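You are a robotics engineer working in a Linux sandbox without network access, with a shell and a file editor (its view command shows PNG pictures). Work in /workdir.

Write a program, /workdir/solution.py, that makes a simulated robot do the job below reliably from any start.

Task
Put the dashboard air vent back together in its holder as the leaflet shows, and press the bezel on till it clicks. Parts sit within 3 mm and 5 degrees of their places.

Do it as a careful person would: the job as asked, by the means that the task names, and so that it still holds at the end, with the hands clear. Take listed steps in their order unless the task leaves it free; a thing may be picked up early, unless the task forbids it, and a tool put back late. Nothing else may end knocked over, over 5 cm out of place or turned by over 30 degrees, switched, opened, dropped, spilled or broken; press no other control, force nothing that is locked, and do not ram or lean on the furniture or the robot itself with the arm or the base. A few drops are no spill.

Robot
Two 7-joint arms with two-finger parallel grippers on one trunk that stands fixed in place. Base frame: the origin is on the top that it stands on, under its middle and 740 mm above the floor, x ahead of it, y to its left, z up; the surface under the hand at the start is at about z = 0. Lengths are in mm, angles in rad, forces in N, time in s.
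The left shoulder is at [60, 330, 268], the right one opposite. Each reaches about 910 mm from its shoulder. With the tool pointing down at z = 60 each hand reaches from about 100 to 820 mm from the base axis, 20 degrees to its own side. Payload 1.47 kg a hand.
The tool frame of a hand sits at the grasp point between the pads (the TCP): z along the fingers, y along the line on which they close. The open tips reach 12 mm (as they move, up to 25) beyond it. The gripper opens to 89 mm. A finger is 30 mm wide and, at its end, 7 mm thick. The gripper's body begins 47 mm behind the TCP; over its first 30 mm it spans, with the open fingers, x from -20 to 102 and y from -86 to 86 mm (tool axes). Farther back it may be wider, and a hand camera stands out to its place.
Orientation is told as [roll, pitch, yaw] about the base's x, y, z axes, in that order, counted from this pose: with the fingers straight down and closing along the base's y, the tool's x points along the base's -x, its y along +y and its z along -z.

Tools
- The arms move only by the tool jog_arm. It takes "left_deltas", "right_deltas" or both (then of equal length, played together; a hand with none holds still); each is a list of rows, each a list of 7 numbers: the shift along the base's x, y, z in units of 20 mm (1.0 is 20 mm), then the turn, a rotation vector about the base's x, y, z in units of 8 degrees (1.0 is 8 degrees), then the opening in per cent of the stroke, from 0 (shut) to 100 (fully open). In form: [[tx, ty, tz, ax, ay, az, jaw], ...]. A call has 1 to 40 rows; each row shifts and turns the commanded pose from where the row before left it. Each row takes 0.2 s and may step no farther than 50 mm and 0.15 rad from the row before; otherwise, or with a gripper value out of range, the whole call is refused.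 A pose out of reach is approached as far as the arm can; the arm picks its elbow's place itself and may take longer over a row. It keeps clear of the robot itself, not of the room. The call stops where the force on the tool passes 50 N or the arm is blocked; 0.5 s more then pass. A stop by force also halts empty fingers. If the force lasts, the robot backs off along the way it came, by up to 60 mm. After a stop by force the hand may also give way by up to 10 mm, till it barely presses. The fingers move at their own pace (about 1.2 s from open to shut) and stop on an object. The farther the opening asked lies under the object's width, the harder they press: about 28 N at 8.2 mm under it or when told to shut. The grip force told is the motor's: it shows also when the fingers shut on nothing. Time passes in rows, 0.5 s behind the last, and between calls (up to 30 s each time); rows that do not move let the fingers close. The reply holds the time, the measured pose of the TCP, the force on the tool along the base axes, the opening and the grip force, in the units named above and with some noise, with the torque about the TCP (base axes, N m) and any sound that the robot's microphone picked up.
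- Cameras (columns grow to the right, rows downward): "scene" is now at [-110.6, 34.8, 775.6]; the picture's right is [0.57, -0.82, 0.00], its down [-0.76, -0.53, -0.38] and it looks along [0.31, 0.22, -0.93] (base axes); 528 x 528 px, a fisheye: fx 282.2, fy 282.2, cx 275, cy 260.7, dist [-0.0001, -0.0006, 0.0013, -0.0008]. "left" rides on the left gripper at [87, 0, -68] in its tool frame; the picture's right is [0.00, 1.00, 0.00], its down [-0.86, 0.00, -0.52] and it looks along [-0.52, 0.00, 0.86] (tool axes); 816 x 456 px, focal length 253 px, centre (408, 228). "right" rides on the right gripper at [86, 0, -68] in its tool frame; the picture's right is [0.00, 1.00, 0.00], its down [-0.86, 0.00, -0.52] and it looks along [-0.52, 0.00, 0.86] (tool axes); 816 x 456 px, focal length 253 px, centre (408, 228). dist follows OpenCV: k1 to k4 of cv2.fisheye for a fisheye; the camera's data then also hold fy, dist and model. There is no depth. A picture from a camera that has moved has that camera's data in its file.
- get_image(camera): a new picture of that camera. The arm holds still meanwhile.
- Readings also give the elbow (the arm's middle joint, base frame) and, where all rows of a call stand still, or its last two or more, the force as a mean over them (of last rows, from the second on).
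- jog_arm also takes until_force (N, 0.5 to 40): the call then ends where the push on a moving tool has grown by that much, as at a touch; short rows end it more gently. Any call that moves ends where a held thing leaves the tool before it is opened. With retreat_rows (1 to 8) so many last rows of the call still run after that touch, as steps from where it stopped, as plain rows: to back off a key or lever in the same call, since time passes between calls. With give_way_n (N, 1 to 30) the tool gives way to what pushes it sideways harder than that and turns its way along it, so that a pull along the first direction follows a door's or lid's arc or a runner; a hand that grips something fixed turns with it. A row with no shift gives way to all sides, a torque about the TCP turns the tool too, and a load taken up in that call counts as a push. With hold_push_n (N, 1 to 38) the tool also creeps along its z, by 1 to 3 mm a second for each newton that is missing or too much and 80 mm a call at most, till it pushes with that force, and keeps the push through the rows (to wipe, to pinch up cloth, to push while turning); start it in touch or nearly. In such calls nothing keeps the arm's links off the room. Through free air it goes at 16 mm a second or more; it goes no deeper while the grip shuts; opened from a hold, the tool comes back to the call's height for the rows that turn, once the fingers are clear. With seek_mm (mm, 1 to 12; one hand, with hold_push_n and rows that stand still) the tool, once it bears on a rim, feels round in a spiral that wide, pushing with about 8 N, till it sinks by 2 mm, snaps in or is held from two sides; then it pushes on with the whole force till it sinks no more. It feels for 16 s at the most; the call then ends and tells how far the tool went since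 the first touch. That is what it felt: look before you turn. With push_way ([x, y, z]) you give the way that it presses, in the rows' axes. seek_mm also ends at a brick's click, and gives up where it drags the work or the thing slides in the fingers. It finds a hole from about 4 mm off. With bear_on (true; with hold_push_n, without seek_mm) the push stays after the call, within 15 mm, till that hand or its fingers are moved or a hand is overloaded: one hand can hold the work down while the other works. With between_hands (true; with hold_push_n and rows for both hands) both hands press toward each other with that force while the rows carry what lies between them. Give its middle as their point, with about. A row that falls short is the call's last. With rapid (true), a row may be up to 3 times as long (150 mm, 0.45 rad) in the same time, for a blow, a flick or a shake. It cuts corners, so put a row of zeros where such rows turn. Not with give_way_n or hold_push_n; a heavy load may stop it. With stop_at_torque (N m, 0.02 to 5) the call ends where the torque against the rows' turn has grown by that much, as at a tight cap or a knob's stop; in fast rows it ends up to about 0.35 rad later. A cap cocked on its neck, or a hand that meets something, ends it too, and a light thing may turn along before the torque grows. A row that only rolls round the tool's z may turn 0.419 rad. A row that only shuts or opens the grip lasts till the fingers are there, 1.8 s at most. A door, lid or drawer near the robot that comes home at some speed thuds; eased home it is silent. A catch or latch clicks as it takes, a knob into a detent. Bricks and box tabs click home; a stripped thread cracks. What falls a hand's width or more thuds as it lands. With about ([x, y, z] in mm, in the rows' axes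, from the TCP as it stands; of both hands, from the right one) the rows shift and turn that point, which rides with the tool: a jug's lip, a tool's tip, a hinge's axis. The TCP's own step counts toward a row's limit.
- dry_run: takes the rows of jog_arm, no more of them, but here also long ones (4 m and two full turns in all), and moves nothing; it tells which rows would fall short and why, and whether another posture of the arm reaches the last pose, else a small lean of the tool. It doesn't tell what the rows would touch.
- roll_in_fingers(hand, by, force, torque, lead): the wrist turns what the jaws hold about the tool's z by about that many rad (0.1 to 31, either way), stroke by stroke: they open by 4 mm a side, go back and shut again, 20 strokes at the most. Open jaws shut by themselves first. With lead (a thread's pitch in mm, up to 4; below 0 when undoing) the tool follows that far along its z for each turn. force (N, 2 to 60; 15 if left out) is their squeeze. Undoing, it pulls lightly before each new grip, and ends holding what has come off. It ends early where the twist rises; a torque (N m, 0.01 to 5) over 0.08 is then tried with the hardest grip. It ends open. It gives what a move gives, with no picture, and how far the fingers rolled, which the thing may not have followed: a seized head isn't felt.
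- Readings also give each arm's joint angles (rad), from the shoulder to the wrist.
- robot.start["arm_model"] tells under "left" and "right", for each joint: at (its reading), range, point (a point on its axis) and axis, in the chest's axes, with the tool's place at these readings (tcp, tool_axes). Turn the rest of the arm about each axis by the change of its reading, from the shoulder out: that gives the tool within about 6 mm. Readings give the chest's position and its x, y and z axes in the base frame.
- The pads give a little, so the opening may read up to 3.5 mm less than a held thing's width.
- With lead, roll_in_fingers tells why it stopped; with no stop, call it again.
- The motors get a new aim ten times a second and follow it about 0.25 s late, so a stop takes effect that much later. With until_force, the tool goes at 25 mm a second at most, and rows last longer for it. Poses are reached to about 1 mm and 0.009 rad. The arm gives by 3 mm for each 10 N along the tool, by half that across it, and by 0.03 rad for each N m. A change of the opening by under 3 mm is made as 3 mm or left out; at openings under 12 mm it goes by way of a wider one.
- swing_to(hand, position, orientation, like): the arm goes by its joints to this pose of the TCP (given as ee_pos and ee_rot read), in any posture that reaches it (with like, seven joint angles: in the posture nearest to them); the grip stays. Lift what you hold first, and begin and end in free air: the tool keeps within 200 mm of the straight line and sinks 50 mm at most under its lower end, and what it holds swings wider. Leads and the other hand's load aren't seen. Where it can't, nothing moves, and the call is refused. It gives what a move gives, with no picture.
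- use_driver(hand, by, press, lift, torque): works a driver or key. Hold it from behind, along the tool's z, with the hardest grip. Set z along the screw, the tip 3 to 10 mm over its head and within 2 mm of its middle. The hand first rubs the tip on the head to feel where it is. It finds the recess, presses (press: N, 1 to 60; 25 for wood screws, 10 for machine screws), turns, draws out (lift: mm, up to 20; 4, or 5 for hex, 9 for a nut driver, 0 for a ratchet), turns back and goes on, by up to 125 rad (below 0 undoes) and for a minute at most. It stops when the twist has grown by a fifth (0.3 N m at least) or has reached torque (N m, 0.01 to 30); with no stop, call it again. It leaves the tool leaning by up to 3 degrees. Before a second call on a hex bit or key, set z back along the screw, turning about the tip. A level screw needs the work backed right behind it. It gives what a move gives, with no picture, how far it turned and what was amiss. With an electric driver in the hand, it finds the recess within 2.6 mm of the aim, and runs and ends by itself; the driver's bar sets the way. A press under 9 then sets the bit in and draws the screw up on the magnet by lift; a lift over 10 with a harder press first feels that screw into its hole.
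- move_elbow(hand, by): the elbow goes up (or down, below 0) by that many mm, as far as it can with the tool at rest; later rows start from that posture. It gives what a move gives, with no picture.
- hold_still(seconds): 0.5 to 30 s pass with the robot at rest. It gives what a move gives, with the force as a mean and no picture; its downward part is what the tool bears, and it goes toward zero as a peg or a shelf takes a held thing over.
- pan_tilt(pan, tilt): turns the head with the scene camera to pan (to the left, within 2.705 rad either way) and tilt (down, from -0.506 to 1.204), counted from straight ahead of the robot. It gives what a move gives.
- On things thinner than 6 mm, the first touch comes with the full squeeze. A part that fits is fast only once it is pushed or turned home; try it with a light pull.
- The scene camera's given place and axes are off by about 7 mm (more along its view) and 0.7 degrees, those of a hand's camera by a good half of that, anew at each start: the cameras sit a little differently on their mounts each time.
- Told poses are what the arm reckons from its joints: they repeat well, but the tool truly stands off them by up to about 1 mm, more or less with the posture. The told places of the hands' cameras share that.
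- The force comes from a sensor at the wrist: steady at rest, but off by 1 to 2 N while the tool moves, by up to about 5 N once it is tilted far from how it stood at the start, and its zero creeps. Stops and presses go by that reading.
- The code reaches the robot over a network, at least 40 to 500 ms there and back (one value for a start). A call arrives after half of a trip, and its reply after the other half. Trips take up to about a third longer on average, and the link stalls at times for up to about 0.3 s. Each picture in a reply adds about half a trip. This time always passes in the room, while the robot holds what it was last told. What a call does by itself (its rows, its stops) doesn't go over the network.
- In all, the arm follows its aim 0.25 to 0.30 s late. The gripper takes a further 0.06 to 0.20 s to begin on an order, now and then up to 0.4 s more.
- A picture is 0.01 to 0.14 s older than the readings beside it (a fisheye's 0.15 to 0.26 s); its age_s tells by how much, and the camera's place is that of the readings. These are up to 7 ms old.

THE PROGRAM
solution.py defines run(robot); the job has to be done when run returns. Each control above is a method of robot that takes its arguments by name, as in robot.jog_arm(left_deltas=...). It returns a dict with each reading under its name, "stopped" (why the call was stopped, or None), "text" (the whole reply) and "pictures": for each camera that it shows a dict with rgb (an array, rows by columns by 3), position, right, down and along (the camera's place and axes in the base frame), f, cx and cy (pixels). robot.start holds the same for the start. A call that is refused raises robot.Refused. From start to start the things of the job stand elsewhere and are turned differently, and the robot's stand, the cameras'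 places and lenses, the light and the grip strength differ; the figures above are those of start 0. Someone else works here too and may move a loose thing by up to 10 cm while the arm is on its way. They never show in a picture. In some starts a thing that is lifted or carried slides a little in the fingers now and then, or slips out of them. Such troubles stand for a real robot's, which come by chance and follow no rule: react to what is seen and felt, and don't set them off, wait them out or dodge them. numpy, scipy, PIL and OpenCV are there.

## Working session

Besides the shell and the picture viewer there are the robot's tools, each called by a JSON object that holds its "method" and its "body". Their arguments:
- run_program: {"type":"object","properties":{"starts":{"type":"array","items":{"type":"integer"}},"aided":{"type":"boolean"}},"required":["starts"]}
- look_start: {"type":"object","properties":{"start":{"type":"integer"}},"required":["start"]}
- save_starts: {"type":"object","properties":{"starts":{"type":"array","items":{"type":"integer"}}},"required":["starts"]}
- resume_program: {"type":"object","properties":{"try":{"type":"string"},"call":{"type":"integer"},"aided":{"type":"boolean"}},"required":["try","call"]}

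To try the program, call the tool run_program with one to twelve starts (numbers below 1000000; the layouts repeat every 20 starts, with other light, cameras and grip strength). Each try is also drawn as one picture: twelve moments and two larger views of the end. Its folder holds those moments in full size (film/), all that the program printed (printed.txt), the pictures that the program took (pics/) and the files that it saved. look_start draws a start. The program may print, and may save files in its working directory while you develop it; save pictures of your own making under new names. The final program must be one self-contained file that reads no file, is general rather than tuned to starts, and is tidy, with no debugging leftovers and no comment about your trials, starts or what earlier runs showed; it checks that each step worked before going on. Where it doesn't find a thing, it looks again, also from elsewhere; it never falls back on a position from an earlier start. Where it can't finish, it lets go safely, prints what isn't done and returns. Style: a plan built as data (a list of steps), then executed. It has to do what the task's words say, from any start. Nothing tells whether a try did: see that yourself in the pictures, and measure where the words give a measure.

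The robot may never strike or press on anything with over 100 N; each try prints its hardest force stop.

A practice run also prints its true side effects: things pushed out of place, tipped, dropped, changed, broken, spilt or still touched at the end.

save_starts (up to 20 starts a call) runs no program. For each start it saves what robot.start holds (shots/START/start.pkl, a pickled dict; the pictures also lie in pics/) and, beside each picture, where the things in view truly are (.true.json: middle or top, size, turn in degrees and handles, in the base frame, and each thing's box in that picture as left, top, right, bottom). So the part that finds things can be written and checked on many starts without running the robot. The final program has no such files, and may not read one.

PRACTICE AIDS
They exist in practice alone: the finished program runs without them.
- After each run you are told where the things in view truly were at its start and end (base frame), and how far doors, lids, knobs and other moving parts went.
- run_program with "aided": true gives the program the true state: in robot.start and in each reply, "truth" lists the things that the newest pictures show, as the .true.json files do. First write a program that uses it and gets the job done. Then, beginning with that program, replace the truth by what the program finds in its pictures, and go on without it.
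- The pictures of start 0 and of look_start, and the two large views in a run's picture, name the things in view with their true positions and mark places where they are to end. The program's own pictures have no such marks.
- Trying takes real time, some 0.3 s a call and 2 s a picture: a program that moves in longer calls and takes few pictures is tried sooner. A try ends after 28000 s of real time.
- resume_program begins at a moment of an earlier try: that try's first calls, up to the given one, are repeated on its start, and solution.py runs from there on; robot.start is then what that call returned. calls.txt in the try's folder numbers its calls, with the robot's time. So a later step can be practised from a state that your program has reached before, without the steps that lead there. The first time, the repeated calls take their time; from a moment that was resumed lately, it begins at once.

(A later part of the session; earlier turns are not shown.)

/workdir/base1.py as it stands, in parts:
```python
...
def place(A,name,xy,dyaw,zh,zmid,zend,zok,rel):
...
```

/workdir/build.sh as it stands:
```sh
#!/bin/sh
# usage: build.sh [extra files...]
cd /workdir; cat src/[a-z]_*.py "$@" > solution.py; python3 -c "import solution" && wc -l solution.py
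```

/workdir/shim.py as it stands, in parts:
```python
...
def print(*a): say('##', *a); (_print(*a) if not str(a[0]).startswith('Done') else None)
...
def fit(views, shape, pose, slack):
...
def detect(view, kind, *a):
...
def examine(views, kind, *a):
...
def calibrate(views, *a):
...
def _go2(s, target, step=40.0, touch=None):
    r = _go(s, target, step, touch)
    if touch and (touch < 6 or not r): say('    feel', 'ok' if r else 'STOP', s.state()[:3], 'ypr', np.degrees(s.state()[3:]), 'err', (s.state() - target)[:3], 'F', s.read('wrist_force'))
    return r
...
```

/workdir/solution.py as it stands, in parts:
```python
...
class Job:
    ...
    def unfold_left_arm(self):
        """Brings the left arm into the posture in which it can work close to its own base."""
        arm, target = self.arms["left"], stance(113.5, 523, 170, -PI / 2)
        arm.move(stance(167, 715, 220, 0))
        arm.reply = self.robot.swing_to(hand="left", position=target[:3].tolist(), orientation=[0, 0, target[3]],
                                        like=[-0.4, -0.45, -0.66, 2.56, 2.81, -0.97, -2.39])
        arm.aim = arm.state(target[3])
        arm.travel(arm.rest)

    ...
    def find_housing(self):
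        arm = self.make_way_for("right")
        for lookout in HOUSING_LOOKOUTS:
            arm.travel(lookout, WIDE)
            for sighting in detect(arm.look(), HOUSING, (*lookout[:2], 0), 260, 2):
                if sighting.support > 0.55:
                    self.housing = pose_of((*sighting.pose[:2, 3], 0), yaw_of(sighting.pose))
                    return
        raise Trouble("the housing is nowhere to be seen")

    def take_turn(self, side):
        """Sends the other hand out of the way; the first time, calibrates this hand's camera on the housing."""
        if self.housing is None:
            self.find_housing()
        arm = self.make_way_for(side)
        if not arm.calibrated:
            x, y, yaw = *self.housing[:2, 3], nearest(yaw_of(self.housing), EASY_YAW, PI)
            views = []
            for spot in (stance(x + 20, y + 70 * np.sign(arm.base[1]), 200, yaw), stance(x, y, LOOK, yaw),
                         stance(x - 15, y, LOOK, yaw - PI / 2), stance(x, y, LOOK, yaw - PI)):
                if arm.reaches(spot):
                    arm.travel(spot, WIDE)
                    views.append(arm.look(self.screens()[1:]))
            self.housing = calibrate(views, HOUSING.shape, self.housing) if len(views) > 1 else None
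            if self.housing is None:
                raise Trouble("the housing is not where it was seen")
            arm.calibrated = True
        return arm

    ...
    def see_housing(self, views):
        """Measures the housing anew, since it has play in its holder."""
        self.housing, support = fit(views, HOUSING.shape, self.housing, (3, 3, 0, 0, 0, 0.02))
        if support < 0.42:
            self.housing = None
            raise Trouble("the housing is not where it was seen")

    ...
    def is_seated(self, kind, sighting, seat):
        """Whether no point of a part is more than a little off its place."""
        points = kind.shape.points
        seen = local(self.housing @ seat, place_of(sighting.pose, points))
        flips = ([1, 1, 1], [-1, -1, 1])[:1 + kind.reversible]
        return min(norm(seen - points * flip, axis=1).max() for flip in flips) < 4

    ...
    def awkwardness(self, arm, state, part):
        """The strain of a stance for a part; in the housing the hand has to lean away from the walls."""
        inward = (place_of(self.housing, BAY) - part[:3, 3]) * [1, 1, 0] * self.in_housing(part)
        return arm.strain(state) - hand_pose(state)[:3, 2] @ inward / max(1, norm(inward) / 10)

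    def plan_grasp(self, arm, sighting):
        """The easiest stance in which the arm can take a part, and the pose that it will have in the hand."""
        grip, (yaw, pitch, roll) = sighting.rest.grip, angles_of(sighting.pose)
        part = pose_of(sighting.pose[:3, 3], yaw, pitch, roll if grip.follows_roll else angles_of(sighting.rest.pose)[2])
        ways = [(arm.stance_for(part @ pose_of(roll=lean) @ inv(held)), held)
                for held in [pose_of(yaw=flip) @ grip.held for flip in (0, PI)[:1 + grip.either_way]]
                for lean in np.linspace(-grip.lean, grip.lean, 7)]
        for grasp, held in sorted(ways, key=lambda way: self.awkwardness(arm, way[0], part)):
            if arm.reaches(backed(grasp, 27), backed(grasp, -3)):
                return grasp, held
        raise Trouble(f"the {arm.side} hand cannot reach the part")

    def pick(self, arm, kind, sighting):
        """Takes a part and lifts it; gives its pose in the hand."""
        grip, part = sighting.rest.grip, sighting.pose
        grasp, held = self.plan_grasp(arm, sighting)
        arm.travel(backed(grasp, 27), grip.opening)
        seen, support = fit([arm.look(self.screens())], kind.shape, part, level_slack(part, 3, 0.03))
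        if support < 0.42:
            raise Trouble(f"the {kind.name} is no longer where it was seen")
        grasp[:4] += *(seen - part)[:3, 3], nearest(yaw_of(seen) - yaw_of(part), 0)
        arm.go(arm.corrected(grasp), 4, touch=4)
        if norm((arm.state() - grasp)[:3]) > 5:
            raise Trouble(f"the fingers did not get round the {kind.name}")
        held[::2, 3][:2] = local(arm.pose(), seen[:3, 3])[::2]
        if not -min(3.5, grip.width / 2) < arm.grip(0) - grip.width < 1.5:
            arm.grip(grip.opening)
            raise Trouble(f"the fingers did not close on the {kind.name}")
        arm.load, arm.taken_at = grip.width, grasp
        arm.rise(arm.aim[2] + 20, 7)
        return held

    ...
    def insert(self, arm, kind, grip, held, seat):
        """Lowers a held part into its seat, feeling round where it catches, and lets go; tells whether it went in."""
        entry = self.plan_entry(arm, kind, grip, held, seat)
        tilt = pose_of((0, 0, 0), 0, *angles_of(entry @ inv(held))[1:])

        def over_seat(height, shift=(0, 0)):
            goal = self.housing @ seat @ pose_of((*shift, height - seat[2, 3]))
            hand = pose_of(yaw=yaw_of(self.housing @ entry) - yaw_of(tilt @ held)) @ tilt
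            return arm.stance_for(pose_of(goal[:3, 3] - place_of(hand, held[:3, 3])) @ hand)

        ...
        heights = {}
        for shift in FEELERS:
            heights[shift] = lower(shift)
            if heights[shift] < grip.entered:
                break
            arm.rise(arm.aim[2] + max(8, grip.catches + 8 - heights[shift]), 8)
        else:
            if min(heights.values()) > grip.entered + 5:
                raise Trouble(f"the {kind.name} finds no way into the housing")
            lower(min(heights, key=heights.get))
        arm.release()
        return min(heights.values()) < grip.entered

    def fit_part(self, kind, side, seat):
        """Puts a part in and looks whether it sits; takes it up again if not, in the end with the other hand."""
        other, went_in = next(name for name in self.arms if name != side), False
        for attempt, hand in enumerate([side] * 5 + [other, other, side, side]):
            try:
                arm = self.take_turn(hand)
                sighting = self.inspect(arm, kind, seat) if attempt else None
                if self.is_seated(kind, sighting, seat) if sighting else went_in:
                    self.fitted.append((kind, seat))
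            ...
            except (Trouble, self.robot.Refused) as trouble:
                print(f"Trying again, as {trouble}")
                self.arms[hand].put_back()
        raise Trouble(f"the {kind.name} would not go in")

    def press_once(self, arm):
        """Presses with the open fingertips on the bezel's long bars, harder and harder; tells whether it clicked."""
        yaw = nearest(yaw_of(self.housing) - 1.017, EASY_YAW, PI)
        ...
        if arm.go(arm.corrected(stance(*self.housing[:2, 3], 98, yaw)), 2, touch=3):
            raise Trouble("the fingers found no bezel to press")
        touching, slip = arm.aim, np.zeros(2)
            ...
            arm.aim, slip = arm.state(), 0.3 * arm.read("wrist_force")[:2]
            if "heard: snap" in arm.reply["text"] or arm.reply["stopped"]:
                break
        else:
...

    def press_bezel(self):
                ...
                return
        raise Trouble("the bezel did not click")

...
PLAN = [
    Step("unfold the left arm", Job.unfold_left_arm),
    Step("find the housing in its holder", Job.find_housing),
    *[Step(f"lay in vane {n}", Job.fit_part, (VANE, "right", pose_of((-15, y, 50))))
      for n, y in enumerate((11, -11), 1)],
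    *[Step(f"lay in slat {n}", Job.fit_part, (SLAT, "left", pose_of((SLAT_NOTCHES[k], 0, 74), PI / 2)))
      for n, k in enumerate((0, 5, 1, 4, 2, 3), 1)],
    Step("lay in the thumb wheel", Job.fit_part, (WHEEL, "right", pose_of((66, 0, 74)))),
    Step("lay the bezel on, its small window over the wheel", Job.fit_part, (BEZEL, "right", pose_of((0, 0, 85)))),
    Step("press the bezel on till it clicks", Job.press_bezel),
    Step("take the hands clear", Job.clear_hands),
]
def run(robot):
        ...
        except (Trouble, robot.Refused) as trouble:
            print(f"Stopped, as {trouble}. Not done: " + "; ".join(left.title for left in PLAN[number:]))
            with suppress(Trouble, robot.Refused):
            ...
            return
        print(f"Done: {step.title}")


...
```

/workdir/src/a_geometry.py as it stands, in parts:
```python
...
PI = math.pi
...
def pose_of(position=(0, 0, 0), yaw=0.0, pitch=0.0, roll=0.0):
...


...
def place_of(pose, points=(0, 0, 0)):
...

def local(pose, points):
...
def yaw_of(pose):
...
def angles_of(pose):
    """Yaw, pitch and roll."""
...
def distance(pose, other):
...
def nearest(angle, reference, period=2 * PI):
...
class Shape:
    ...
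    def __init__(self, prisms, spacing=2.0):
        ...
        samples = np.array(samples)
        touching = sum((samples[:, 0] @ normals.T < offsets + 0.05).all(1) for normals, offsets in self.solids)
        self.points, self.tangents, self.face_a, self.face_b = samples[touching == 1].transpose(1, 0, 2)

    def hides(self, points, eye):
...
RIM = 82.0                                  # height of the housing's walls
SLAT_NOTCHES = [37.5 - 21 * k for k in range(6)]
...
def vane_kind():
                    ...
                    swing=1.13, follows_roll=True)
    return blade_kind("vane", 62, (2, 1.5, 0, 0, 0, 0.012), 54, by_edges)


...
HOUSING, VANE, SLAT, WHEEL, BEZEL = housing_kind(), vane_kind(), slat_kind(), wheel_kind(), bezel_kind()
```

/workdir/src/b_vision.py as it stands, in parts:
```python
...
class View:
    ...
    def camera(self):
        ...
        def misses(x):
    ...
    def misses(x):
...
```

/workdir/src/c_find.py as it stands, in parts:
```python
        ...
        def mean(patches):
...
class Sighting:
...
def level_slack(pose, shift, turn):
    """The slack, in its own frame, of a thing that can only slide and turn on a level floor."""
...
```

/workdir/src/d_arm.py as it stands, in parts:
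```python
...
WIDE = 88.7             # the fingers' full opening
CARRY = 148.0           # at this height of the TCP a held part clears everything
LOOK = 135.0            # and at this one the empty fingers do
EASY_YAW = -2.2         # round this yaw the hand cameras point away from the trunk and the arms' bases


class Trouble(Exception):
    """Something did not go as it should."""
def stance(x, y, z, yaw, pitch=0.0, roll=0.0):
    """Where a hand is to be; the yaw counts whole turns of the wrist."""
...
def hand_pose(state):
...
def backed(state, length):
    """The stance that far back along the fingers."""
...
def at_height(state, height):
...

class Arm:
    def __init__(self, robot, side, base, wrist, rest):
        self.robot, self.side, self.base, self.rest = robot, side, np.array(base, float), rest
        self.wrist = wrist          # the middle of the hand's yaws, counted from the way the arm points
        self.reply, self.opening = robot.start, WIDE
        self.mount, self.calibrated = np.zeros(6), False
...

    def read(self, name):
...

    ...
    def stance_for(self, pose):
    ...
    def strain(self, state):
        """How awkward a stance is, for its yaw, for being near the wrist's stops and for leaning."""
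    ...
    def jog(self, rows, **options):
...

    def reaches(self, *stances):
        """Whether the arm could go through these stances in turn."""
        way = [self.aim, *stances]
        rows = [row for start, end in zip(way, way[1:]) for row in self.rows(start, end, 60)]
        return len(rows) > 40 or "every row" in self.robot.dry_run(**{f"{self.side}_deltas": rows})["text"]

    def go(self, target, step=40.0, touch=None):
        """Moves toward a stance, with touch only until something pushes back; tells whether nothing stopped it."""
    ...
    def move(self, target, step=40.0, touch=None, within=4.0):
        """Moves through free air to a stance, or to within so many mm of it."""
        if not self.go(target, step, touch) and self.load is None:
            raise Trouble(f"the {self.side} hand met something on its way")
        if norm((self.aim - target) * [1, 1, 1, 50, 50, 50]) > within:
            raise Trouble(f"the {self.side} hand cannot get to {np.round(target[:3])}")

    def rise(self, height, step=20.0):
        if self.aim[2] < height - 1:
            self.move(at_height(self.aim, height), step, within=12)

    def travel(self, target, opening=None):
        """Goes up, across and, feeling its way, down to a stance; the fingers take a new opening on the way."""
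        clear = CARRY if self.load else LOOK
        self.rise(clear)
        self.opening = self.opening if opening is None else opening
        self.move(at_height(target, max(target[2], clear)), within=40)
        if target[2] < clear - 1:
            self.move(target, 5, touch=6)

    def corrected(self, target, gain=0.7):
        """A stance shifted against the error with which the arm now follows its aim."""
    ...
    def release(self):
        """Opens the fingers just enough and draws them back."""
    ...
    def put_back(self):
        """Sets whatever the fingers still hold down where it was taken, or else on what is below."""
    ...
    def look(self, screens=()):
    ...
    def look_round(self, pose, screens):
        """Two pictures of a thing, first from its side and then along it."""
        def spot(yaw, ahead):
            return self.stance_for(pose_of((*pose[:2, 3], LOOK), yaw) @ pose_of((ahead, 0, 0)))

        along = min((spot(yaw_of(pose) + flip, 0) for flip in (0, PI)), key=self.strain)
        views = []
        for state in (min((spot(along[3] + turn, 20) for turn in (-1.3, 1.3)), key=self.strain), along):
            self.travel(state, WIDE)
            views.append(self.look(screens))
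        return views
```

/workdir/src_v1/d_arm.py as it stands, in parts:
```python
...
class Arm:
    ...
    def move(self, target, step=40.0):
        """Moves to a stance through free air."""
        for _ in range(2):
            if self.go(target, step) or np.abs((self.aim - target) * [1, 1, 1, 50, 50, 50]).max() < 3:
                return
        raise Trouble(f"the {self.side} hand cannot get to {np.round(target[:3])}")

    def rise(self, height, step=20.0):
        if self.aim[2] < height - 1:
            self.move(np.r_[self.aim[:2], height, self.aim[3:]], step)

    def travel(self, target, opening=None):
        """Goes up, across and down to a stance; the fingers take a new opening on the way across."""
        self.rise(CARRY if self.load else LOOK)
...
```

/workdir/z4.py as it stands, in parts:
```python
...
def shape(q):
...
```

```bash
cd /workdir && cp -r src src_v2 && python3 - <<'EOF'
import re
def sub(path, old, new, count=1):
    s = open(path).read()
    assert s.count(old) >= 1, (path, old)
    open(path, 'w').write(s.replace(old, new) if count == 0 else s.replace(old, new, count))

A, D, E = 'src/a_geometry.py', 'src/d_arm.py', 'src/e_job.py'
sub(A, '''        touching = sum((samples[:, 0] @ normals.T < offsets + 0.05).all(1) for normals, offsets in self.solids)
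        self.points, self.tangents, self.face_a, self.face_b = samples[touching == 1].transpose(1, 0, 2)
''', '''        outermost = self.holders(samples[:, 0]) == 1
        self.points, self.tangents, self.face_a, self.face_b = samples[outermost].transpose(1, 0, 2)

    def holders(self, points):
        """For each point in the shape's frame, how many of the prisms it lies in or on."""
        return sum((points @ normals.T < offsets + 0.05).all(1) for normals, offsets in self.solids)
''')
sub(A, '''(2, 1.5, 0, 0, 0, 0.012), 54, by_edges)''', '''(2, 1.5, 0, 0, 0, 0.012), 75, by_edges)''')

sub(D, '''EASY_YAW = -2.2         # round this yaw the hand cameras point away from the trunk and the arms' bases
''', '''EASY_YAW = -2.2         # round this yaw the hand cameras point away from the trunk and the arms' bases
BASES = {"left": np.array([60.0, 330.0]), "right": np.array([60.0, -330.0])}
''')
sub(D, '''class Arm:
    def __init__(self, robot, side, base, wrist, rest):
        self.robot, self.side, self.base, self.rest = robot, side, np.array(base, float), rest
        self.wrist = wrist          # the middle of the hand's yaws, counted from the way the arm points
''', '''def lookout(spot, height, yaw):
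    """A stance for looking, moved out to where the hand can turn beside the arms' bases."""
    for base in BASES.values():
        spot = base + (spot - base) * max(1, 185 / norm(spot - base))
    return stance(*spot, height, yaw)


class Arm:
    def __init__(self, robot, side, wrist, home, posture):
        self.robot, self.side, self.base = robot, side, BASES[side]
        self.wrist = wrist          # the middle of the hand's yaws, counted from the way the arm points
        self.home = home            # the stance in which it is out of the other arm's way
        self.posture = posture      # and its joint angles there
''')
sub(D, '''    def reaches(self, *stances):
        """Whether the arm could go through these stances in turn."""
        way = [self.aim, *stances]
''', '''    def above(self, state):
        """The stance over another one at which the hand and its load clear everything."""
        return at_height(state, max(state[2], CARRY if self.load else LOOK))

    def reaches(self, target, *onward):
        """Whether the arm could travel to a stance, and go on from there through others."""
        way = [self.aim, self.above(self.aim), self.above(target), target, *onward]
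''')
sub(D, '''        if not self.go(target, step, touch) and self.load is None:
            raise Trouble(f"the {self.side} hand met something on its way")
        if norm((self.aim - target) * [1, 1, 1, 50, 50, 50]) > within:
            raise Trouble(f"the {self.side} hand cannot get to {np.round(target[:3])}")

    def rise(self, height, step=20.0):
        if self.aim[2] < height - 1:
            self.move(at_height(self.aim, height), step, within=12)
''', '''        for _ in range(2):
            if not self.go(target, step, touch):
                raise Trouble(f"the {self.side} hand met something on its way")
            if norm((self.aim - target) * [1, 1, 1, 50, 50, 50]) <= within:
                return
        raise Trouble(f"the {self.side} hand cannot get to {np.round(target[:3])}")

    def rise(self, height, step=20.0):
        if self.aim[2] < height - 1:
            self.move(at_height(self.aim, height), step, within=8)
''')
sub(D, '''        clear = CARRY if self.load else LOOK
        self.rise(clear)
        self.opening = self.opening if opening is None else opening
        self.move(at_height(target, max(target[2], clear)), within=40)
        if target[2] < clear - 1:
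            self.move(target, 5, touch=6)
''', '''        self.rise(self.above(self.aim)[2])
        self.opening = self.opening if opening is None else opening
        self.move(self.above(target), within=40)
        if self.above(target)[2] > target[2] + 1:
            self.move(target, 5, touch=6)

    def swing(self, target, posture):
        """Goes by the joints to an upright stance, in the posture nearest to a given one."""
        self.reply = self.robot.swing_to(hand=self.side, position=target[:3].tolist(),
                                         orientation=[0, 0, float(target[3])], like=posture)
        self.aim = self.state(target[3])

    def go_home(self):
        """Goes out of the way, and takes back the drift of the elbow."""
        if norm((self.aim - self.home)[:4]) > 3:
            self.travel(self.home, WIDE)
        if np.abs(self.read("joint angles") - self.posture).max() > 0.3:
            with suppress(self.robot.Refused):
                self.swing(self.home, self.posture)
''')
sub(D, '''        def spot(yaw, ahead):
            return self.stance_for(pose_of((*pose[:2, 3], LOOK), yaw) @ pose_of((ahead, 0, 0)))

        along = min((spot(yaw_of(pose) + flip, 0) for flip in (0, PI)), key=self.strain)
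        views = []
        for state in (min((spot(along[3] + turn, 20) for turn in (-1.3, 1.3)), key=self.strain), along):
            self.travel(state, WIDE)
''', '''        def easiest(yaws, ahead):
            spots = [lookout(pose[:2, 3] + ahead * np.array([math.cos(yaw), math.sin(yaw)]), LOOK, yaw) for yaw in yaws]
            return min((self.stance_for(hand_pose(spot)) for spot in spots), key=self.strain)

        along = easiest([yaw_of(pose), yaw_of(pose) + PI], 0)
        views = []
        for state in (easiest([along[3] - 1.3, along[3] + 1.3], 20), along):
            self.travel(state, WIDE)
''')
EOF
cat > src/e_job.py <<'EOF'

# ---------------------------------------------------------------- the job

HOUSING_LOOKOUTS = [stance(230, 40, 270, 0), stance(280, 180, 270, -PI / 2), stance(280, -130, 270, -PI / 2)]
PART_LOOKOUTS = {"left": [(0, 230), (0, 370), (50, 110), (20, -40), (10, -200)],       # counted from the housing
                 "right": [(10, -270), (10, -130), (40, -400), (20, 0), (20, 170)]}
OTHER = {"left": "right", "right": "left"}
AHEAD = 120             # the hands stay within so much of the housing, since the leaflet stands behind it
BAY = (-15, 0, 0)       # the middle of the housing's large bay
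FEELERS = [(0, 0), (1.2, 0), (-1.2, 0), (0.5, 1.3), (-0.5, -1.3), (2.3, 0), (-2.3, 0),
           (-0.6, 1.3), (0.6, -1.3), (1.7, 0.7), (-1.7, -0.7), (3.3, 0), (-3.3, 0)]
PUSHES = (10, 16, 21, 26, 30, 34, 38)
TRIES = 12


class Job:
    def __init__(self, robot):
        self.robot = robot
        self.arms = {
            "left": Arm(robot, "left", -0.5, stance(170, 580, 200, -PI / 2), [0.5, -0.6, -1.2, 2.3, 2.5, -1.2, -1.9]),
            "right": Arm(robot, "right", -PI, stance(290, -300, 200, -PI / 2), [0.1, -0.9, 0, 2.8, 0, 1.2, -1.45])}
        self.housing = None
        self.fitted = []            # (kind, seat in the housing) of the parts that are in
        self.misses = []            # the poses at which a part was seen but not got

    # -------- getting ready

    def unfold_left_arm(self):
        """Brings the left arm into the posture in which it can work close to its own base."""
        arm = self.arms["left"]
        arm.move(stance(167, 715, 220, 0))
        arm.swing(stance(113.5, 523, 170, -PI / 2), [-0.4, -0.45, -0.66, 2.56, 2.81, -0.97, -2.39])
        arm.go_home()

    def make_way_for(self, side):
        self.arms[OTHER[side]].go_home()
        return self.arms[side]

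    def find_housing(self):
        arm = self.make_way_for("right")
        for spot in HOUSING_LOOKOUTS:
            arm.travel(spot, WIDE)
            for sighting in detect(arm.look(), HOUSING, (*spot[:2], 0), 260, 2):
                if sighting.support > 0.55:
                    self.housing = pose_of((*sighting.pose[:2, 3], 0), yaw_of(sighting.pose))
                    return
        raise Trouble("the housing is nowhere to be seen")

    def take_turn(self, side):
        """Sends the other hand out of the way; the first time, calibrates this hand's camera on the housing."""
        if self.housing is None:
            self.find_housing()
        arm = self.make_way_for(side)
        if not arm.calibrated:
            middle, yaw = self.housing[:2, 3], nearest(yaw_of(self.housing), EASY_YAW, PI)
            views = []
            for shift, height, turn in (((20, 70 * np.sign(arm.base[1])), 200, 0), ((0, 0), LOOK, 0),
                                        ((-15, 0), LOOK, PI / 2), ((0, 0), LOOK, PI)):
                spot = lookout(middle + shift, height, yaw - turn)
                if arm.reaches(spot):
                    arm.travel(spot, WIDE)
                    views.append(arm.look(self.screens()[1:]))
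            self.housing = calibrate(views, HOUSING.shape, self.housing) if len(views) > 1 else None
            if self.housing is None:
                raise Trouble("the housing is not where it was seen")
            arm.calibrated = True
        return arm

    # -------- looking

    def screens(self):
        """The shapes and poses of the housing and of what is in it."""
        return [(HOUSING.shape, self.housing)] + [(kind.shape, self.housing @ seat) for kind, seat in self.fitted]

    def see_housing(self, views):
        """Measures the housing anew, since it has play in its holder."""
        self.housing, support = fit(views, HOUSING.shape, self.housing, (3, 3, 0, 0, 0, 0.02))
        if support < 0.42:
            self.housing = None
            raise Trouble("the housing is not where it was seen")

    def in_housing(self, pose):
        return bool((np.abs(local(self.housing, pose[:3, 3])[:2]) < (88, 32)).all())

    def is_seated(self, kind, sighting, seat):
        """Whether no point of a part is more than a little off its place."""
        points = kind.shape.points
        seen = local(self.housing @ seat, place_of(sighting.pose, points))
        flips = ([1, 1, 1], [-1, -1, 1])[:1 + kind.reversible]
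        return min(norm(seen - points * flip, axis=1).max() for flip in flips) < 4

    def is_loose_part(self, kind, sighting):
        """Whether a sighting is neither some known thing nor one that was reached for twice in vain."""
        points = place_of(sighting.pose, kind.shape.points)
        inside = sum(shape.holders(local(pose, points)) for shape, pose in self.screens())
        return (np.mean(inside > 0) < 0.25
                and not any(self.is_seated(kind, sighting, seat) for other, seat in self.fitted if other is kind)
                and sum(distance(sighting.pose, miss) < 8 for miss in self.misses) < 2)

    def confirm(self, views, kind, centre, radius, count):
        """A loose part round a centre that the last view shows and that all views bear out, if there is one."""
        for rough in detect(views[-1], kind, centre, radius, count):
            sighting = examine(views, kind, rough, views[-1].camera()[:3, 3] - rough.pose[:3, 3])
            if sighting.support > 0.58 and self.is_loose_part(kind, sighting):
                return sighting
        return None

    def search(self, arm, kind):
        """Looks for a part beside the housing; upright ones come first, which makes room round a fallen one."""
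        arm.go_home()
        for shift in PART_LOOKOUTS[arm.side]:
            spot = lookout(self.housing[:2, 3] + shift, 200, -PI / 2)
            arm.travel(spot, WIDE)
            roughs = [rough for rough in detect(arm.look(self.screens()[:1]), kind, (spot[0], spot[1] + 30, 4), 170, 4)
                      if rough.support > 0.42 and rough.pose[0, 3] < self.housing[0, 3] + AHEAD
                      and not self.in_housing(rough.pose) and self.is_loose_part(kind, rough)]
            roughs.sort(key=lambda rough: -rough.support - 0.25 * (rough.rest is kind.rests[0]))
            for rough in roughs[:4]:
                with suppress(Trouble):
                    views = arm.look_round(rough.pose, self.screens()[:1])
                    sighting = self.confirm(views, kind, (*rough.pose[:2, 3], 4), 18, 1)
                    if sighting:
                        return sighting
        return None

    def inspect(self, arm, kind, seat):
        """Looks for a part in its seat, or else astray in or on the housing."""
        views = arm.look_round(self.housing @ seat, self.screens()[1:])
        if kind is not BEZEL:
            self.see_housing(views)
            for view in views:
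                view.screens.append((HOUSING.shape, self.housing))
        sighting = examine(views, kind, Sighting(self.housing @ seat, 0, kind.rests[0]), np.array([0, 0, 1]))
        if sighting.support > (0.48 if self.is_seated(kind, sighting, seat) else 0.58):
            return sighting
        return (self.confirm(views, kind, place_of(self.housing, (0, 0, RIM)), 90, 2)
                or self.confirm(views, kind, place_of(self.housing, (0, 0, RIM - 23)), 90, 2))

    # -------- handling

    def awkwardness(self, arm, state, part):
        """The strain of a stance for a part; in the housing the hand has to lean away from the walls."""
        inward = (place_of(self.housing, BAY) - part[:3, 3]) * [1, 1, 0] * self.in_housing(part)
        return arm.strain(state) - hand_pose(state)[:3, 2] @ inward / max(1, norm(inward) / 10)

    def plan_grasp(self, arm, sighting):
        """The easiest stance in which the arm can take a part, and the pose that it will have in the hand."""
        grip, (yaw, pitch, roll) = sighting.rest.grip, angles_of(sighting.pose)
        if not grip.follows_roll:
            roll = angles_of(sighting.rest.pose)[2]
        part = pose_of(sighting.pose[:3, 3], yaw, pitch, roll)
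        ways = [(arm.stance_for(part @ pose_of(roll=lean) @ inv(held)), held)
                for held in [pose_of(yaw=flip) @ grip.held for flip in (0, PI)[:1 + grip.either_way]]
                for lean in np.linspace(-grip.lean, grip.lean, 7)]
        for grasp, held in sorted(ways, key=lambda way: self.awkwardness(arm, way[0], part)):
            if arm.reaches(backed(grasp, 27), backed(grasp, -3)):
                return grasp, held.copy()
        raise Trouble(f"the {arm.side} hand cannot reach the part")

    def pick(self, arm, kind, sighting):
        """Takes hold of a part; gives its pose in the hand."""
        grip, part = sighting.rest.grip, sighting.pose
        self.misses.append(part)
        grasp, held = self.plan_grasp(arm, sighting)
        arm.travel(backed(grasp, 27), grip.opening)
        seen, support = fit([arm.look(self.screens())], kind.shape, part, level_slack(part, 3, 0.03))
        if support < 0.42:
            raise Trouble(f"the {kind.name} is no longer where it was seen")
        grasp[:4] += *(seen - part)[:3, 3], nearest(yaw_of(seen) - yaw_of(part), 0)
        arm.go(arm.corrected(grasp), 4, touch=4)
        if norm((arm.state() - grasp)[:3]) > 5:
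            raise Trouble(f"the fingers did not get round the {kind.name}")
        held[0, 3], _, held[2, 3] = local(arm.pose(), seen[:3, 3])
        if not -min(3.5, grip.width / 2) < arm.grip(0) - grip.width < 1.5:
            arm.grip(grip.opening)
            raise Trouble(f"the fingers did not close on the {kind.name}")
        arm.load, arm.taken_at = grip.width, grasp
        self.misses.pop()
        return held

    def over_seat(self, arm, entry, held, height, shift=(0, 0)):
        """The stance in which a held part is turned as at its entry, at a height over its seat and a shift beside it."""
        planned, hand = entry
        hand = pose_of(yaw=yaw_of(self.housing @ planned) - yaw_of(hand @ held)) @ hand
        goal = place_of(self.housing, (*planned[:2, 3], height)) + place_of(pose_of(yaw=yaw_of(self.housing @ planned)), (*shift, 0))
        return arm.stance_for(pose_of(goal - place_of(hand, held[:3, 3])) @ hand)

    def plan_entry(self, arm, kind, grip, held, seat):
        """The easiest pose in the housing in which the hand can let go of a part, and the hand's tilt for it."""
        ways = [seat @ pose_of(yaw=flip, roll=swing)
                for flip in (0, PI)[:1 + kind.reversible] for swing in {grip.swing, -grip.swing}]
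        entries = [(way, pose_of((0, 0, 0), 0, *angles_of(way @ inv(held))[1:])) for way in ways]
        for entry in sorted(entries, key=lambda entry: self.awkwardness(
                arm, self.over_seat(arm, entry, held, RIM), self.housing @ seat)):
            if arm.reaches(self.over_seat(arm, entry, held, grip.let_go)):
                return entry
        raise Trouble(f"the {arm.side} hand cannot reach the {kind.name}'s seat")

    def insert(self, arm, kind, grip, held, seat):
        """Lowers a held part into its seat, feeling round where it catches, and lets go; tells whether it went in."""
        def lower(shift):
            for height, step, gain in ((grip.catches + 6, 4, 0.7), (grip.let_go, 2, 0.5)):
                if not arm.go(arm.corrected(self.over_seat(arm, entry, held, height, shift), gain), step, touch=3):
                    break
            return place_of(arm.pose(), held[:3, 3])[2]

        arm.rise(arm.aim[2] + 20, 7)
        entry = self.plan_entry(arm, kind, grip, held, seat)
        arm.travel(self.over_seat(arm, entry, held, 116))
        view = arm.look(self.screens()[1:])
        pose, support = fit([view], kind.shape, view.hand_pose @ held, grip.slide)
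        if support > 0.35:
            held = inv(view.hand_pose) @ pose
        view.screens.append((kind.shape, view.hand_pose @ held))
        self.see_housing([view])
        heights = {}
        for shift in FEELERS:
            heights[shift] = lower(shift)
            if heights[shift] < grip.entered:
                break
            arm.rise(arm.aim[2] + max(8, grip.catches + 8 - heights[shift]), 8)
        else:
            if min(heights.values()) > grip.entered + 5:
                raise Trouble(f"the {kind.name} finds no way into the housing")
            lower(min(heights, key=heights.get))
        arm.release()
        return min(heights.values()) < grip.entered

    def fit_part(self, kind, side, seat):
        """Puts a part in and looks whether it sits; takes it up again if not, if need be with the other hand."""
        went_in, self.misses = False, []
        for attempt in range(TRIES):
            try:
                arm = self.take_turn(side)
                sighting = self.inspect(arm, kind, seat) if attempt else None
                if self.is_seated(kind, sighting, seat) if sighting else went_in:
                    self.fitted.append((kind, seat))
                    return
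                went_in, sighting = False, sighting or self.search(arm, kind)
                if sighting is None:
                    side, self.misses = OTHER[side], []
                    raise Trouble(f"the {arm.side} hand sees no {kind.name} that it can take")
                went_in = self.insert(arm, kind, sighting.rest.grip, self.pick(arm, kind, sighting), seat)
            except (Trouble, self.robot.Refused) as trouble:
                print(f"Trying again, as {trouble}")
                self.arms[side].put_back()
        raise Trouble(f"the {kind.name} would not go in")

    def press_once(self, arm):
        """Presses with the open fingertips on the bezel's long bars, harder and harder; tells whether it clicked."""
        yaw = nearest(yaw_of(self.housing) - 1.017, EASY_YAW, PI)
        arm.travel(stance(*self.housing[:2, 3], 112, yaw), WIDE)
        if arm.go(arm.corrected(stance(*self.housing[:2, 3], 98, yaw)), 2, touch=3):
            raise Trouble("the fingers found no bezel to press")
        slip = np.zeros(2)
        for force in PUSHES:
            arm.jog([[*(slip / 40).tolist(), 0, 0, 0, 0, 100]] * 2 + [[0, 0, 0, 0, 0, 0, 100]] * 5, hold_push_n=force)
            arm.aim, slip = arm.state(), 0.3 * arm.read("wrist_force")[:2]
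            if "heard: snap" in arm.reply["text"] or arm.reply["stopped"]:
                break
        else:
            arm.go(at_height(arm.aim, arm.aim[2] - 14), 1)
        return "heard: snap" in arm.reply["text"]

    def press_bezel(self):
        for _ in range(3):
            arm = self.take_turn("right")
            clicked = self.press_once(arm)
            arm.rise(LOOK, 8)
            if clicked:
                return
        raise Trouble("the bezel did not click")

    def clear_hands(self):
        for arm in self.arms.values():
            arm.put_back()
            arm.go_home()


# ---------------------------------------------------------------- the plan

@dataclass
class Step:
    title: str
    action: object
    arguments: tuple = ()


PLAN = [
    Step("unfold the left arm", Job.unfold_left_arm),
    Step("find the housing in its holder", Job.find_housing),
    *[Step(f"lay in vane {n}", Job.fit_part, (VANE, "right", pose_of((-15, y, 50))))
      for n, y in enumerate((11, -11), 1)],
    *[Step(f"lay in slat {n}", Job.fit_part, (SLAT, "left", pose_of((SLAT_NOTCHES[k], 0, 74), PI / 2)))
      for n, k in enumerate((0, 5, 1, 4, 2, 3), 1)],
    Step("lay in the thumb wheel", Job.fit_part, (WHEEL, "right", pose_of((66, 0, 74)))),
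    Step("lay the bezel on, its small window over the wheel", Job.fit_part, (BEZEL, "right", pose_of((0, 0, 85)))),
    Step("press the bezel on till it clicks", Job.press_bezel),
    Step("take the hands clear", Job.clear_hands),
]


def run(robot):
    job = Job(robot)
    for number, step in enumerate(PLAN):
        try:
            step.action(job, *step.arguments)
        except (Trouble, robot.Refused) as trouble:
            print(f"Stopped, as {trouble}. Not done: " + "; ".join(left.title for left in PLAN[number:]))
            with suppress(Trouble, robot.Refused):
                job.clear_hands()
            return
        print(f"Done: {step.title}")
EOF
./build.sh shim.py; grep -n "press_once" -A22 src_v1/e_job.py | head -40
```

```text
1089 solution.py
```

```bash
cd /workdir && python3 - <<'EOF'
E = 'src/e_job.py'
s = open(E).read()
a, b = s.index('    def over_seat('), s.index('        heights = {}')
s = s[:a] + '''    def over_seat(self, arm, seat, carried, height, shift=(0, 0)):
        """The stance that has a part at a height over its seat, or a shift beside that."""
        return arm.stance_for(self.housing @ seat @ pose_of((*shift, height - seat[2, 3])) @ inv(carried))

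    def plan_entry(self, arm, kind, grip, held, seat):
        """The easiest turn, out of its pose in the seat, with which the hand can let go of a part."""
        turns = [pose_of(yaw=flip, roll=swing)
                 for flip in (0, PI)[:1 + kind.reversible] for swing in (grip.swing, -grip.swing)]
        ways = [(self.over_seat(arm, seat, held @ inv(turn), grip.let_go), turn) for turn in turns]
        for state, turn in sorted(ways, key=lambda way: self.awkwardness(arm, way[0], self.housing @ seat)):
            if arm.reaches(state):
                return turn
        raise Trouble(f"the {arm.side} hand cannot reach the {kind.name}'s seat")

    def see_held(self, arm, kind, grip, held):
        """Measures the housing, and how a part has slid in the fingers but for a turn about its pins."""
        view = arm.look(self.screens()[1:])
        expected = view.hand_pose @ held
        pose, support = fit([view], kind.shape, expected, grip.slide)
        slid = inv(expected) @ pose if support > 0.35 else np.eye(4)
        view.screens.append((kind.shape, expected @ slid))
        self.see_housing([view])
        return held @ pose_of(slid[:3, 3], *angles_of(slid)[:2])

    def insert(self, arm, kind, grip, held, seat):
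        """Lowers a held part into its seat, feeling round where it catches, and lets go; tells whether it went in."""
        def lower(shift):
            for height, step, gain in ((grip.catches + 6, 4, 0.7), (grip.let_go, 2, 0.5)):
                target = self.over_seat(arm, seat, held @ inv(turn), height, shift)
                if not arm.go(arm.corrected(target, gain), step, touch=3):
                    break
            return place_of(arm.pose(), held[:3, 3])[2]

        arm.rise(arm.aim[2] + 20, 7)
        turn = self.plan_entry(arm, kind, grip, held, seat)
        arm.travel(self.over_seat(arm, seat, held @ inv(turn), 116))
        held = self.see_held(arm, kind, grip, held)
''' + s[b:]
open(E, 'w').write(s)
EOF
./build.sh shim.py
```

```text
1091 solution.py
```

{"method": "run_program", "body": {"starts": [16,10,19,15], "aided": true}}

```text
start 16: the program ran to its end; ended at 644 s after 394 calls; force stops 0; side effects: none; picture: runs/018_start16/film.png
truly, at the start (base frame, mm): silver slat middle [155.0, 532.0, 15.0], turned -90.0 degrees; silver slat middle [200.0, 532.0, 15.0], turned -90.0 degrees; silver slat middle [245.0, 532.0, 15.0], turned -90.0 degrees; silver slat middle [155.0, 448.0, 15.0], turned -90.0 degrees; silver slat middle [200.0, 448.0, 15.0], turned -90.0 degrees; silver slat middle [245.0, 448.0, 15.0], turned -90.0 degrees; white vane middle [138.0, -18.0, 15.0], turned -67.0 degrees; white vane middle [175.0, -2.0, 15.0], turned -67.0 degrees; red thumb wheel middle [204.0, -118.0, 22.0], turned -67.0 degrees; black bezel middle [256.0, -5.0, 11.0], turned -67.0 degrees; air vent leaflet middle [512.0, 170.0, 133.0], turned -87.0 degrees; garage door section middle [777.0, 139.0, 427.0],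 turned to -0.0 degrees (shut 0.0, open 95.0); grey parts tray middle [214.0, -23.0, 7.0], turned -67.0 degrees; vent housing middle [200.0, 250.0, 51.0], turned -90.0 degrees
truly, at the end (base frame, mm): silver slat middle [200.0, 254.0, 70.0], turned -180.0 degrees; silver slat middle [201.0, 212.0, 70.0], turned -180.0 degrees; silver slat middle [201.0, 233.0, 70.0], turned 180.0 degrees; silver slat middle [201.0, 275.0, 70.0], turned -180.0 degrees; silver slat middle [200.0, 317.0, 70.0], turned -180.0 degrees; silver slat middle [200.0, 296.0, 70.0], turned -180.0 degrees; white vane middle [190.0, 264.0, 46.0], turned -90.0 degrees; white vane middle [212.0, 264.0, 46.0], turned -90.0 degrees; red thumb wheel middle [201.0, 183.0, 74.0], turned -90.0 degrees; black bezel middle [201.0, 249.0, 84.0], turned -90.0 degrees; blue parts tray middle [210.0, 490.0, 6.0], turned -90.0 degrees; teal towel middle [453.0, -295.0, 20.0], its own corners [[473.0, -291.0, 1.0], [523.0, -354.0, 1.0], [467.0, -334.0, 51.0], [386.0, -200.0, 1.0]], 29% lying open; grey parts tray middle [214.0, -23.0, 7.0], turned -67.0 degrees; vent housing middle [201.0, 249.0, 51.0], turned -90.0 degrees; vent holder middle [200.0, 250.0, 19.0], turned -90.0 degrees
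truly, parts that move: garage door section turns from 0 (shut) to 95 (open) degrees: -0 at the start, -0 to -0 on the way, -0 at the end
Trying again, as the part slipped out of the fingers
Trying again, as the left hand met something on its way

start 10: the program ran to its end; ended at 809 s after 413 calls; force stops 0; side effects: none; picture: runs/018_start10/film.png
truly, at the start (base frame, mm): silver slat middle [198.0, 432.0, 15.0], turned -89.0 degrees; silver slat middle [243.0, 433.0, 15.0], turned -89.0 degrees; silver slat middle [288.0, 434.0, 15.0], turned -89.0 degrees; silver slat middle [200.0, 348.0, 15.0], turned -89.0 degrees; silver slat middle [245.0, 349.0, 15.0], turned -89.0 degrees; silver slat middle [290.0, 350.0, 15.0], turned -89.0 degrees; white vane middle [182.0, -105.0, 15.0], turned -77.0 degrees; white vane middle [221.0, -96.0, 15.0], turned -77.0 degrees; red thumb wheel middle [229.0, -215.0, 22.0], turned -77.0 degrees; black bezel middle [300.0, -113.0, 11.0], turned -77.0 degrees; air vent leaflet middle [539.0, 74.0, 133.0], turned -92.0 degrees; vent housing middle [250.0, 150.0, 51.0], turned -90.0 degrees; vent holder middle [250.0, 150.0, 19.0], turned -90.0 degrees; grey parts tray middle [255.0, -123.0, 7.0], turned -77.0 degrees
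truly, at the end (base frame, mm): silver slat middle [249.0, 132.0, 70.0], turned -180.0 degrees; silver slat middle [249.0, 112.0, 70.0], turned -180.0 degrees; silver slat middle [249.0, 195.0, 70.0], turned 180.0 degrees; silver slat middle [249.0, 174.0, 70.0], turned 180.0 degrees; silver slat middle [249.0, 216.0, 70.0], turned 180.0 degrees; silver slat middle [250.0, 153.0, 70.0], turned 180.0 degrees; white vane middle [260.0, 164.0, 46.0], turned -90.0 degrees; white vane middle [238.0, 164.0, 46.0], turned -90.0 degrees; red thumb wheel middle [249.0, 82.0, 74.0], turned -90.0 degrees; black bezel middle [249.0, 149.0, 84.0], turned -90.0 degrees; grey parts tray middle [254.0, -123.0, 7.0], turned -77.0 degrees; blue parts tray middle [238.0, 391.0, 6.0], turned -89.0 degrees; teal towel middle [503.0, -395.0, 20.0], its own corners [[523.0, -391.0, 1.0], [573.0, -454.0, 1.0], [517.0, -434.0, 51.0], [436.0, -300.0, 1.0]], 29% lying open
Trying again, as the part slipped out of the fingers
Trying again, as the part slipped out of the fingers
Trying again, as the part slipped out of the fingers

start 19: the program ran to its end; ended at 549 s after 329 calls; force stops 0; side effects: none; picture: runs/018_start19/film.png
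truly, at the start (base frame, mm): silver slat middle [149.0, 543.0, 15.0], turned -95.0 degrees; silver slat middle [194.0, 539.0, 15.0], turned -95.0 degrees; silver slat middle [239.0, 535.0, 15.0], turned -95.0 degrees; silver slat middle [143.0, 459.0, 15.0], turned -95.0 degrees; silver slat middle [188.0, 455.0, 15.0], turned -95.0 degrees; silver slat middle [233.0, 452.0, 15.0], turned -95.0 degrees; white vane middle [137.0, 24.0, 15.0], turned -90.0 degrees; white vane middle [177.0, 24.0, 15.0], turned -90.0 degrees; red thumb wheel middle [159.0, -94.0, 22.0], turned -90.0 degrees; black bezel middle [251.0, -10.0, 11.0], turned -90.0 degrees; air vent leaflet middle [485.0, 321.0, 133.0], turned -81.0 degrees; grey parts tray middle [205.0, -10.0, 7.0], turned -90.0 degrees; vent housing middle [200.0, 250.0, 51.0], turned -90.0 degrees; garage door section middle [776.0, 139.0, 427.0], turned to -0.0 degrees (shut 0.0, open 95.0); blue parts tray middle [191.0, 497.0, 6.0], turned -95.0 degrees; vent holder middle [200.0, 250.0, 19.0], turned -90.0 degrees
truly, at the end (base frame, mm): silver slat middle [199.0, 233.0, 70.0], turned -180.0 degrees; silver slat middle [199.0, 317.0, 70.0], turned 180.0 degrees; silver slat middle [200.0, 296.0, 70.0], turned 180.0 degrees; silver slat middle [200.0, 275.0, 70.0], turned 180.0 degrees; silver slat middle [200.0, 212.0, 70.0], turned 180.0 degrees; silver slat middle [200.0, 254.0, 70.0], turned 180.0 degrees; white vane middle [189.0, 265.0, 46.0], turned -90.0 degrees; white vane middle [211.0, 265.0, 46.0], turned -90.0 degrees; red thumb wheel middle [200.0, 184.0, 74.0], turned -90.0 degrees; black bezel middle [200.0, 250.0, 84.0], turned -90.0 degrees; blue parts tray middle [191.0, 497.0, 6.0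], turned -95.0 degrees; teal towel middle [454.0, -295.0, 20.0], its own corners [[473.0, -291.0, 1.0], [524.0, -354.0, 1.0], [467.0, -334.0, 51.0], [387.0, -200.0, 1.0]], 29% lying open; grey parts tray middle [205.0, -10.0, 7.0], turned -90.0 degrees; vent housing middle [200.0, 250.0, 51.0], turned -90.0 degrees; vent holder middle [200.0, 250.0, 19.0], turned -90.0 degrees; air vent leaflet middle [485.0, 321.0, 133.0], turned -81.0 degrees
truly, parts that move: garage door section turns from 0 (shut) to 95 (open) degrees: -0 at the start, -0 to -0 on the way, -0 at the end

start 15: the program ran to its end; ended at 557 s after 323 calls; force stops 0; side effects: none; picture: runs/018_start15/film.png
truly, at the start (base frame, mm): silver slat middle [202.0, 538.0, 15.0], turned -94.0 degrees; silver slat middle [247.0, 535.0, 15.0], turned -94.0 degrees; silver slat middle [291.0, 531.0, 15.0], turned -94.0 degrees; silver slat middle [195.0, 454.0, 15.0], turned -94.0 degrees; silver slat middle [240.0, 451.0, 15.0], turned -94.0 degrees; silver slat middle [285.0, 448.0, 15.0], turned -94.0 degrees; white vane middle [187.0, 24.0, 15.0], turned -90.0 degrees; white vane middle [227.0, 24.0, 15.0], turned -90.0 degrees; red thumb wheel middle [209.0, -94.0, 22.0], turned -90.0 degrees; black bezel middle [301.0, -10.0, 11.0], turned -90.0 degrees; vent housing middle [250.0, 250.0, 51.0], turned -90.0 degrees; grey parts tray middle [255.0, -10.0, 7.0], turned -90.0 degrees; vent holder middle [250.0, 250.0, 19.0], turned -90.0 degrees; air vent leaflet middle [561.0, 270.0, 133.0], turned -92.0 degrees
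truly, at the end (base frame, mm): silver slat middle [249.0, 296.0, 70.0], turned -180.0 degrees; silver slat middle [249.0, 212.0, 70.0], turned 180.0 degrees; silver slat middle [249.0, 233.0, 70.0], turned 180.0 degrees; silver slat middle [250.0, 275.0, 70.0], turned 180.0 degrees; silver slat middle [249.0, 317.0, 70.0], turned 180.0 degrees; silver slat middle [250.0, 254.0, 70.0], turned -180.0 degrees; white vane middle [260.0, 265.0, 46.0], turned -90.0 degrees; white vane middle [239.0, 264.0, 46.0], turned -90.0 degrees; red thumb wheel middle [249.0, 183.0, 74.0], turned -90.0 degrees; black bezel middle [250.0, 249.0, 84.0], turned -90.0 degrees; blue parts tray middle [241.0, 493.0, 6.0], turned -94.0 degrees; teal towel middle [503.0, -295.0, 20.0], its own corners [[523.0, -291.0, 1.0], [573.0, -354.0, 1.0], [517.0, -334.0, 51.0], [436.0, -200.0, 1.0]], 29% lying open; grey parts tray middle [255.0, -10.0, 7.0], turned -90.0 degrees; vent housing middle [250.0, 249.0, 51.0], turned -90.0 degrees; vent holder middle [250.0, 250.0, 19.0], turned -90.0 degrees
```

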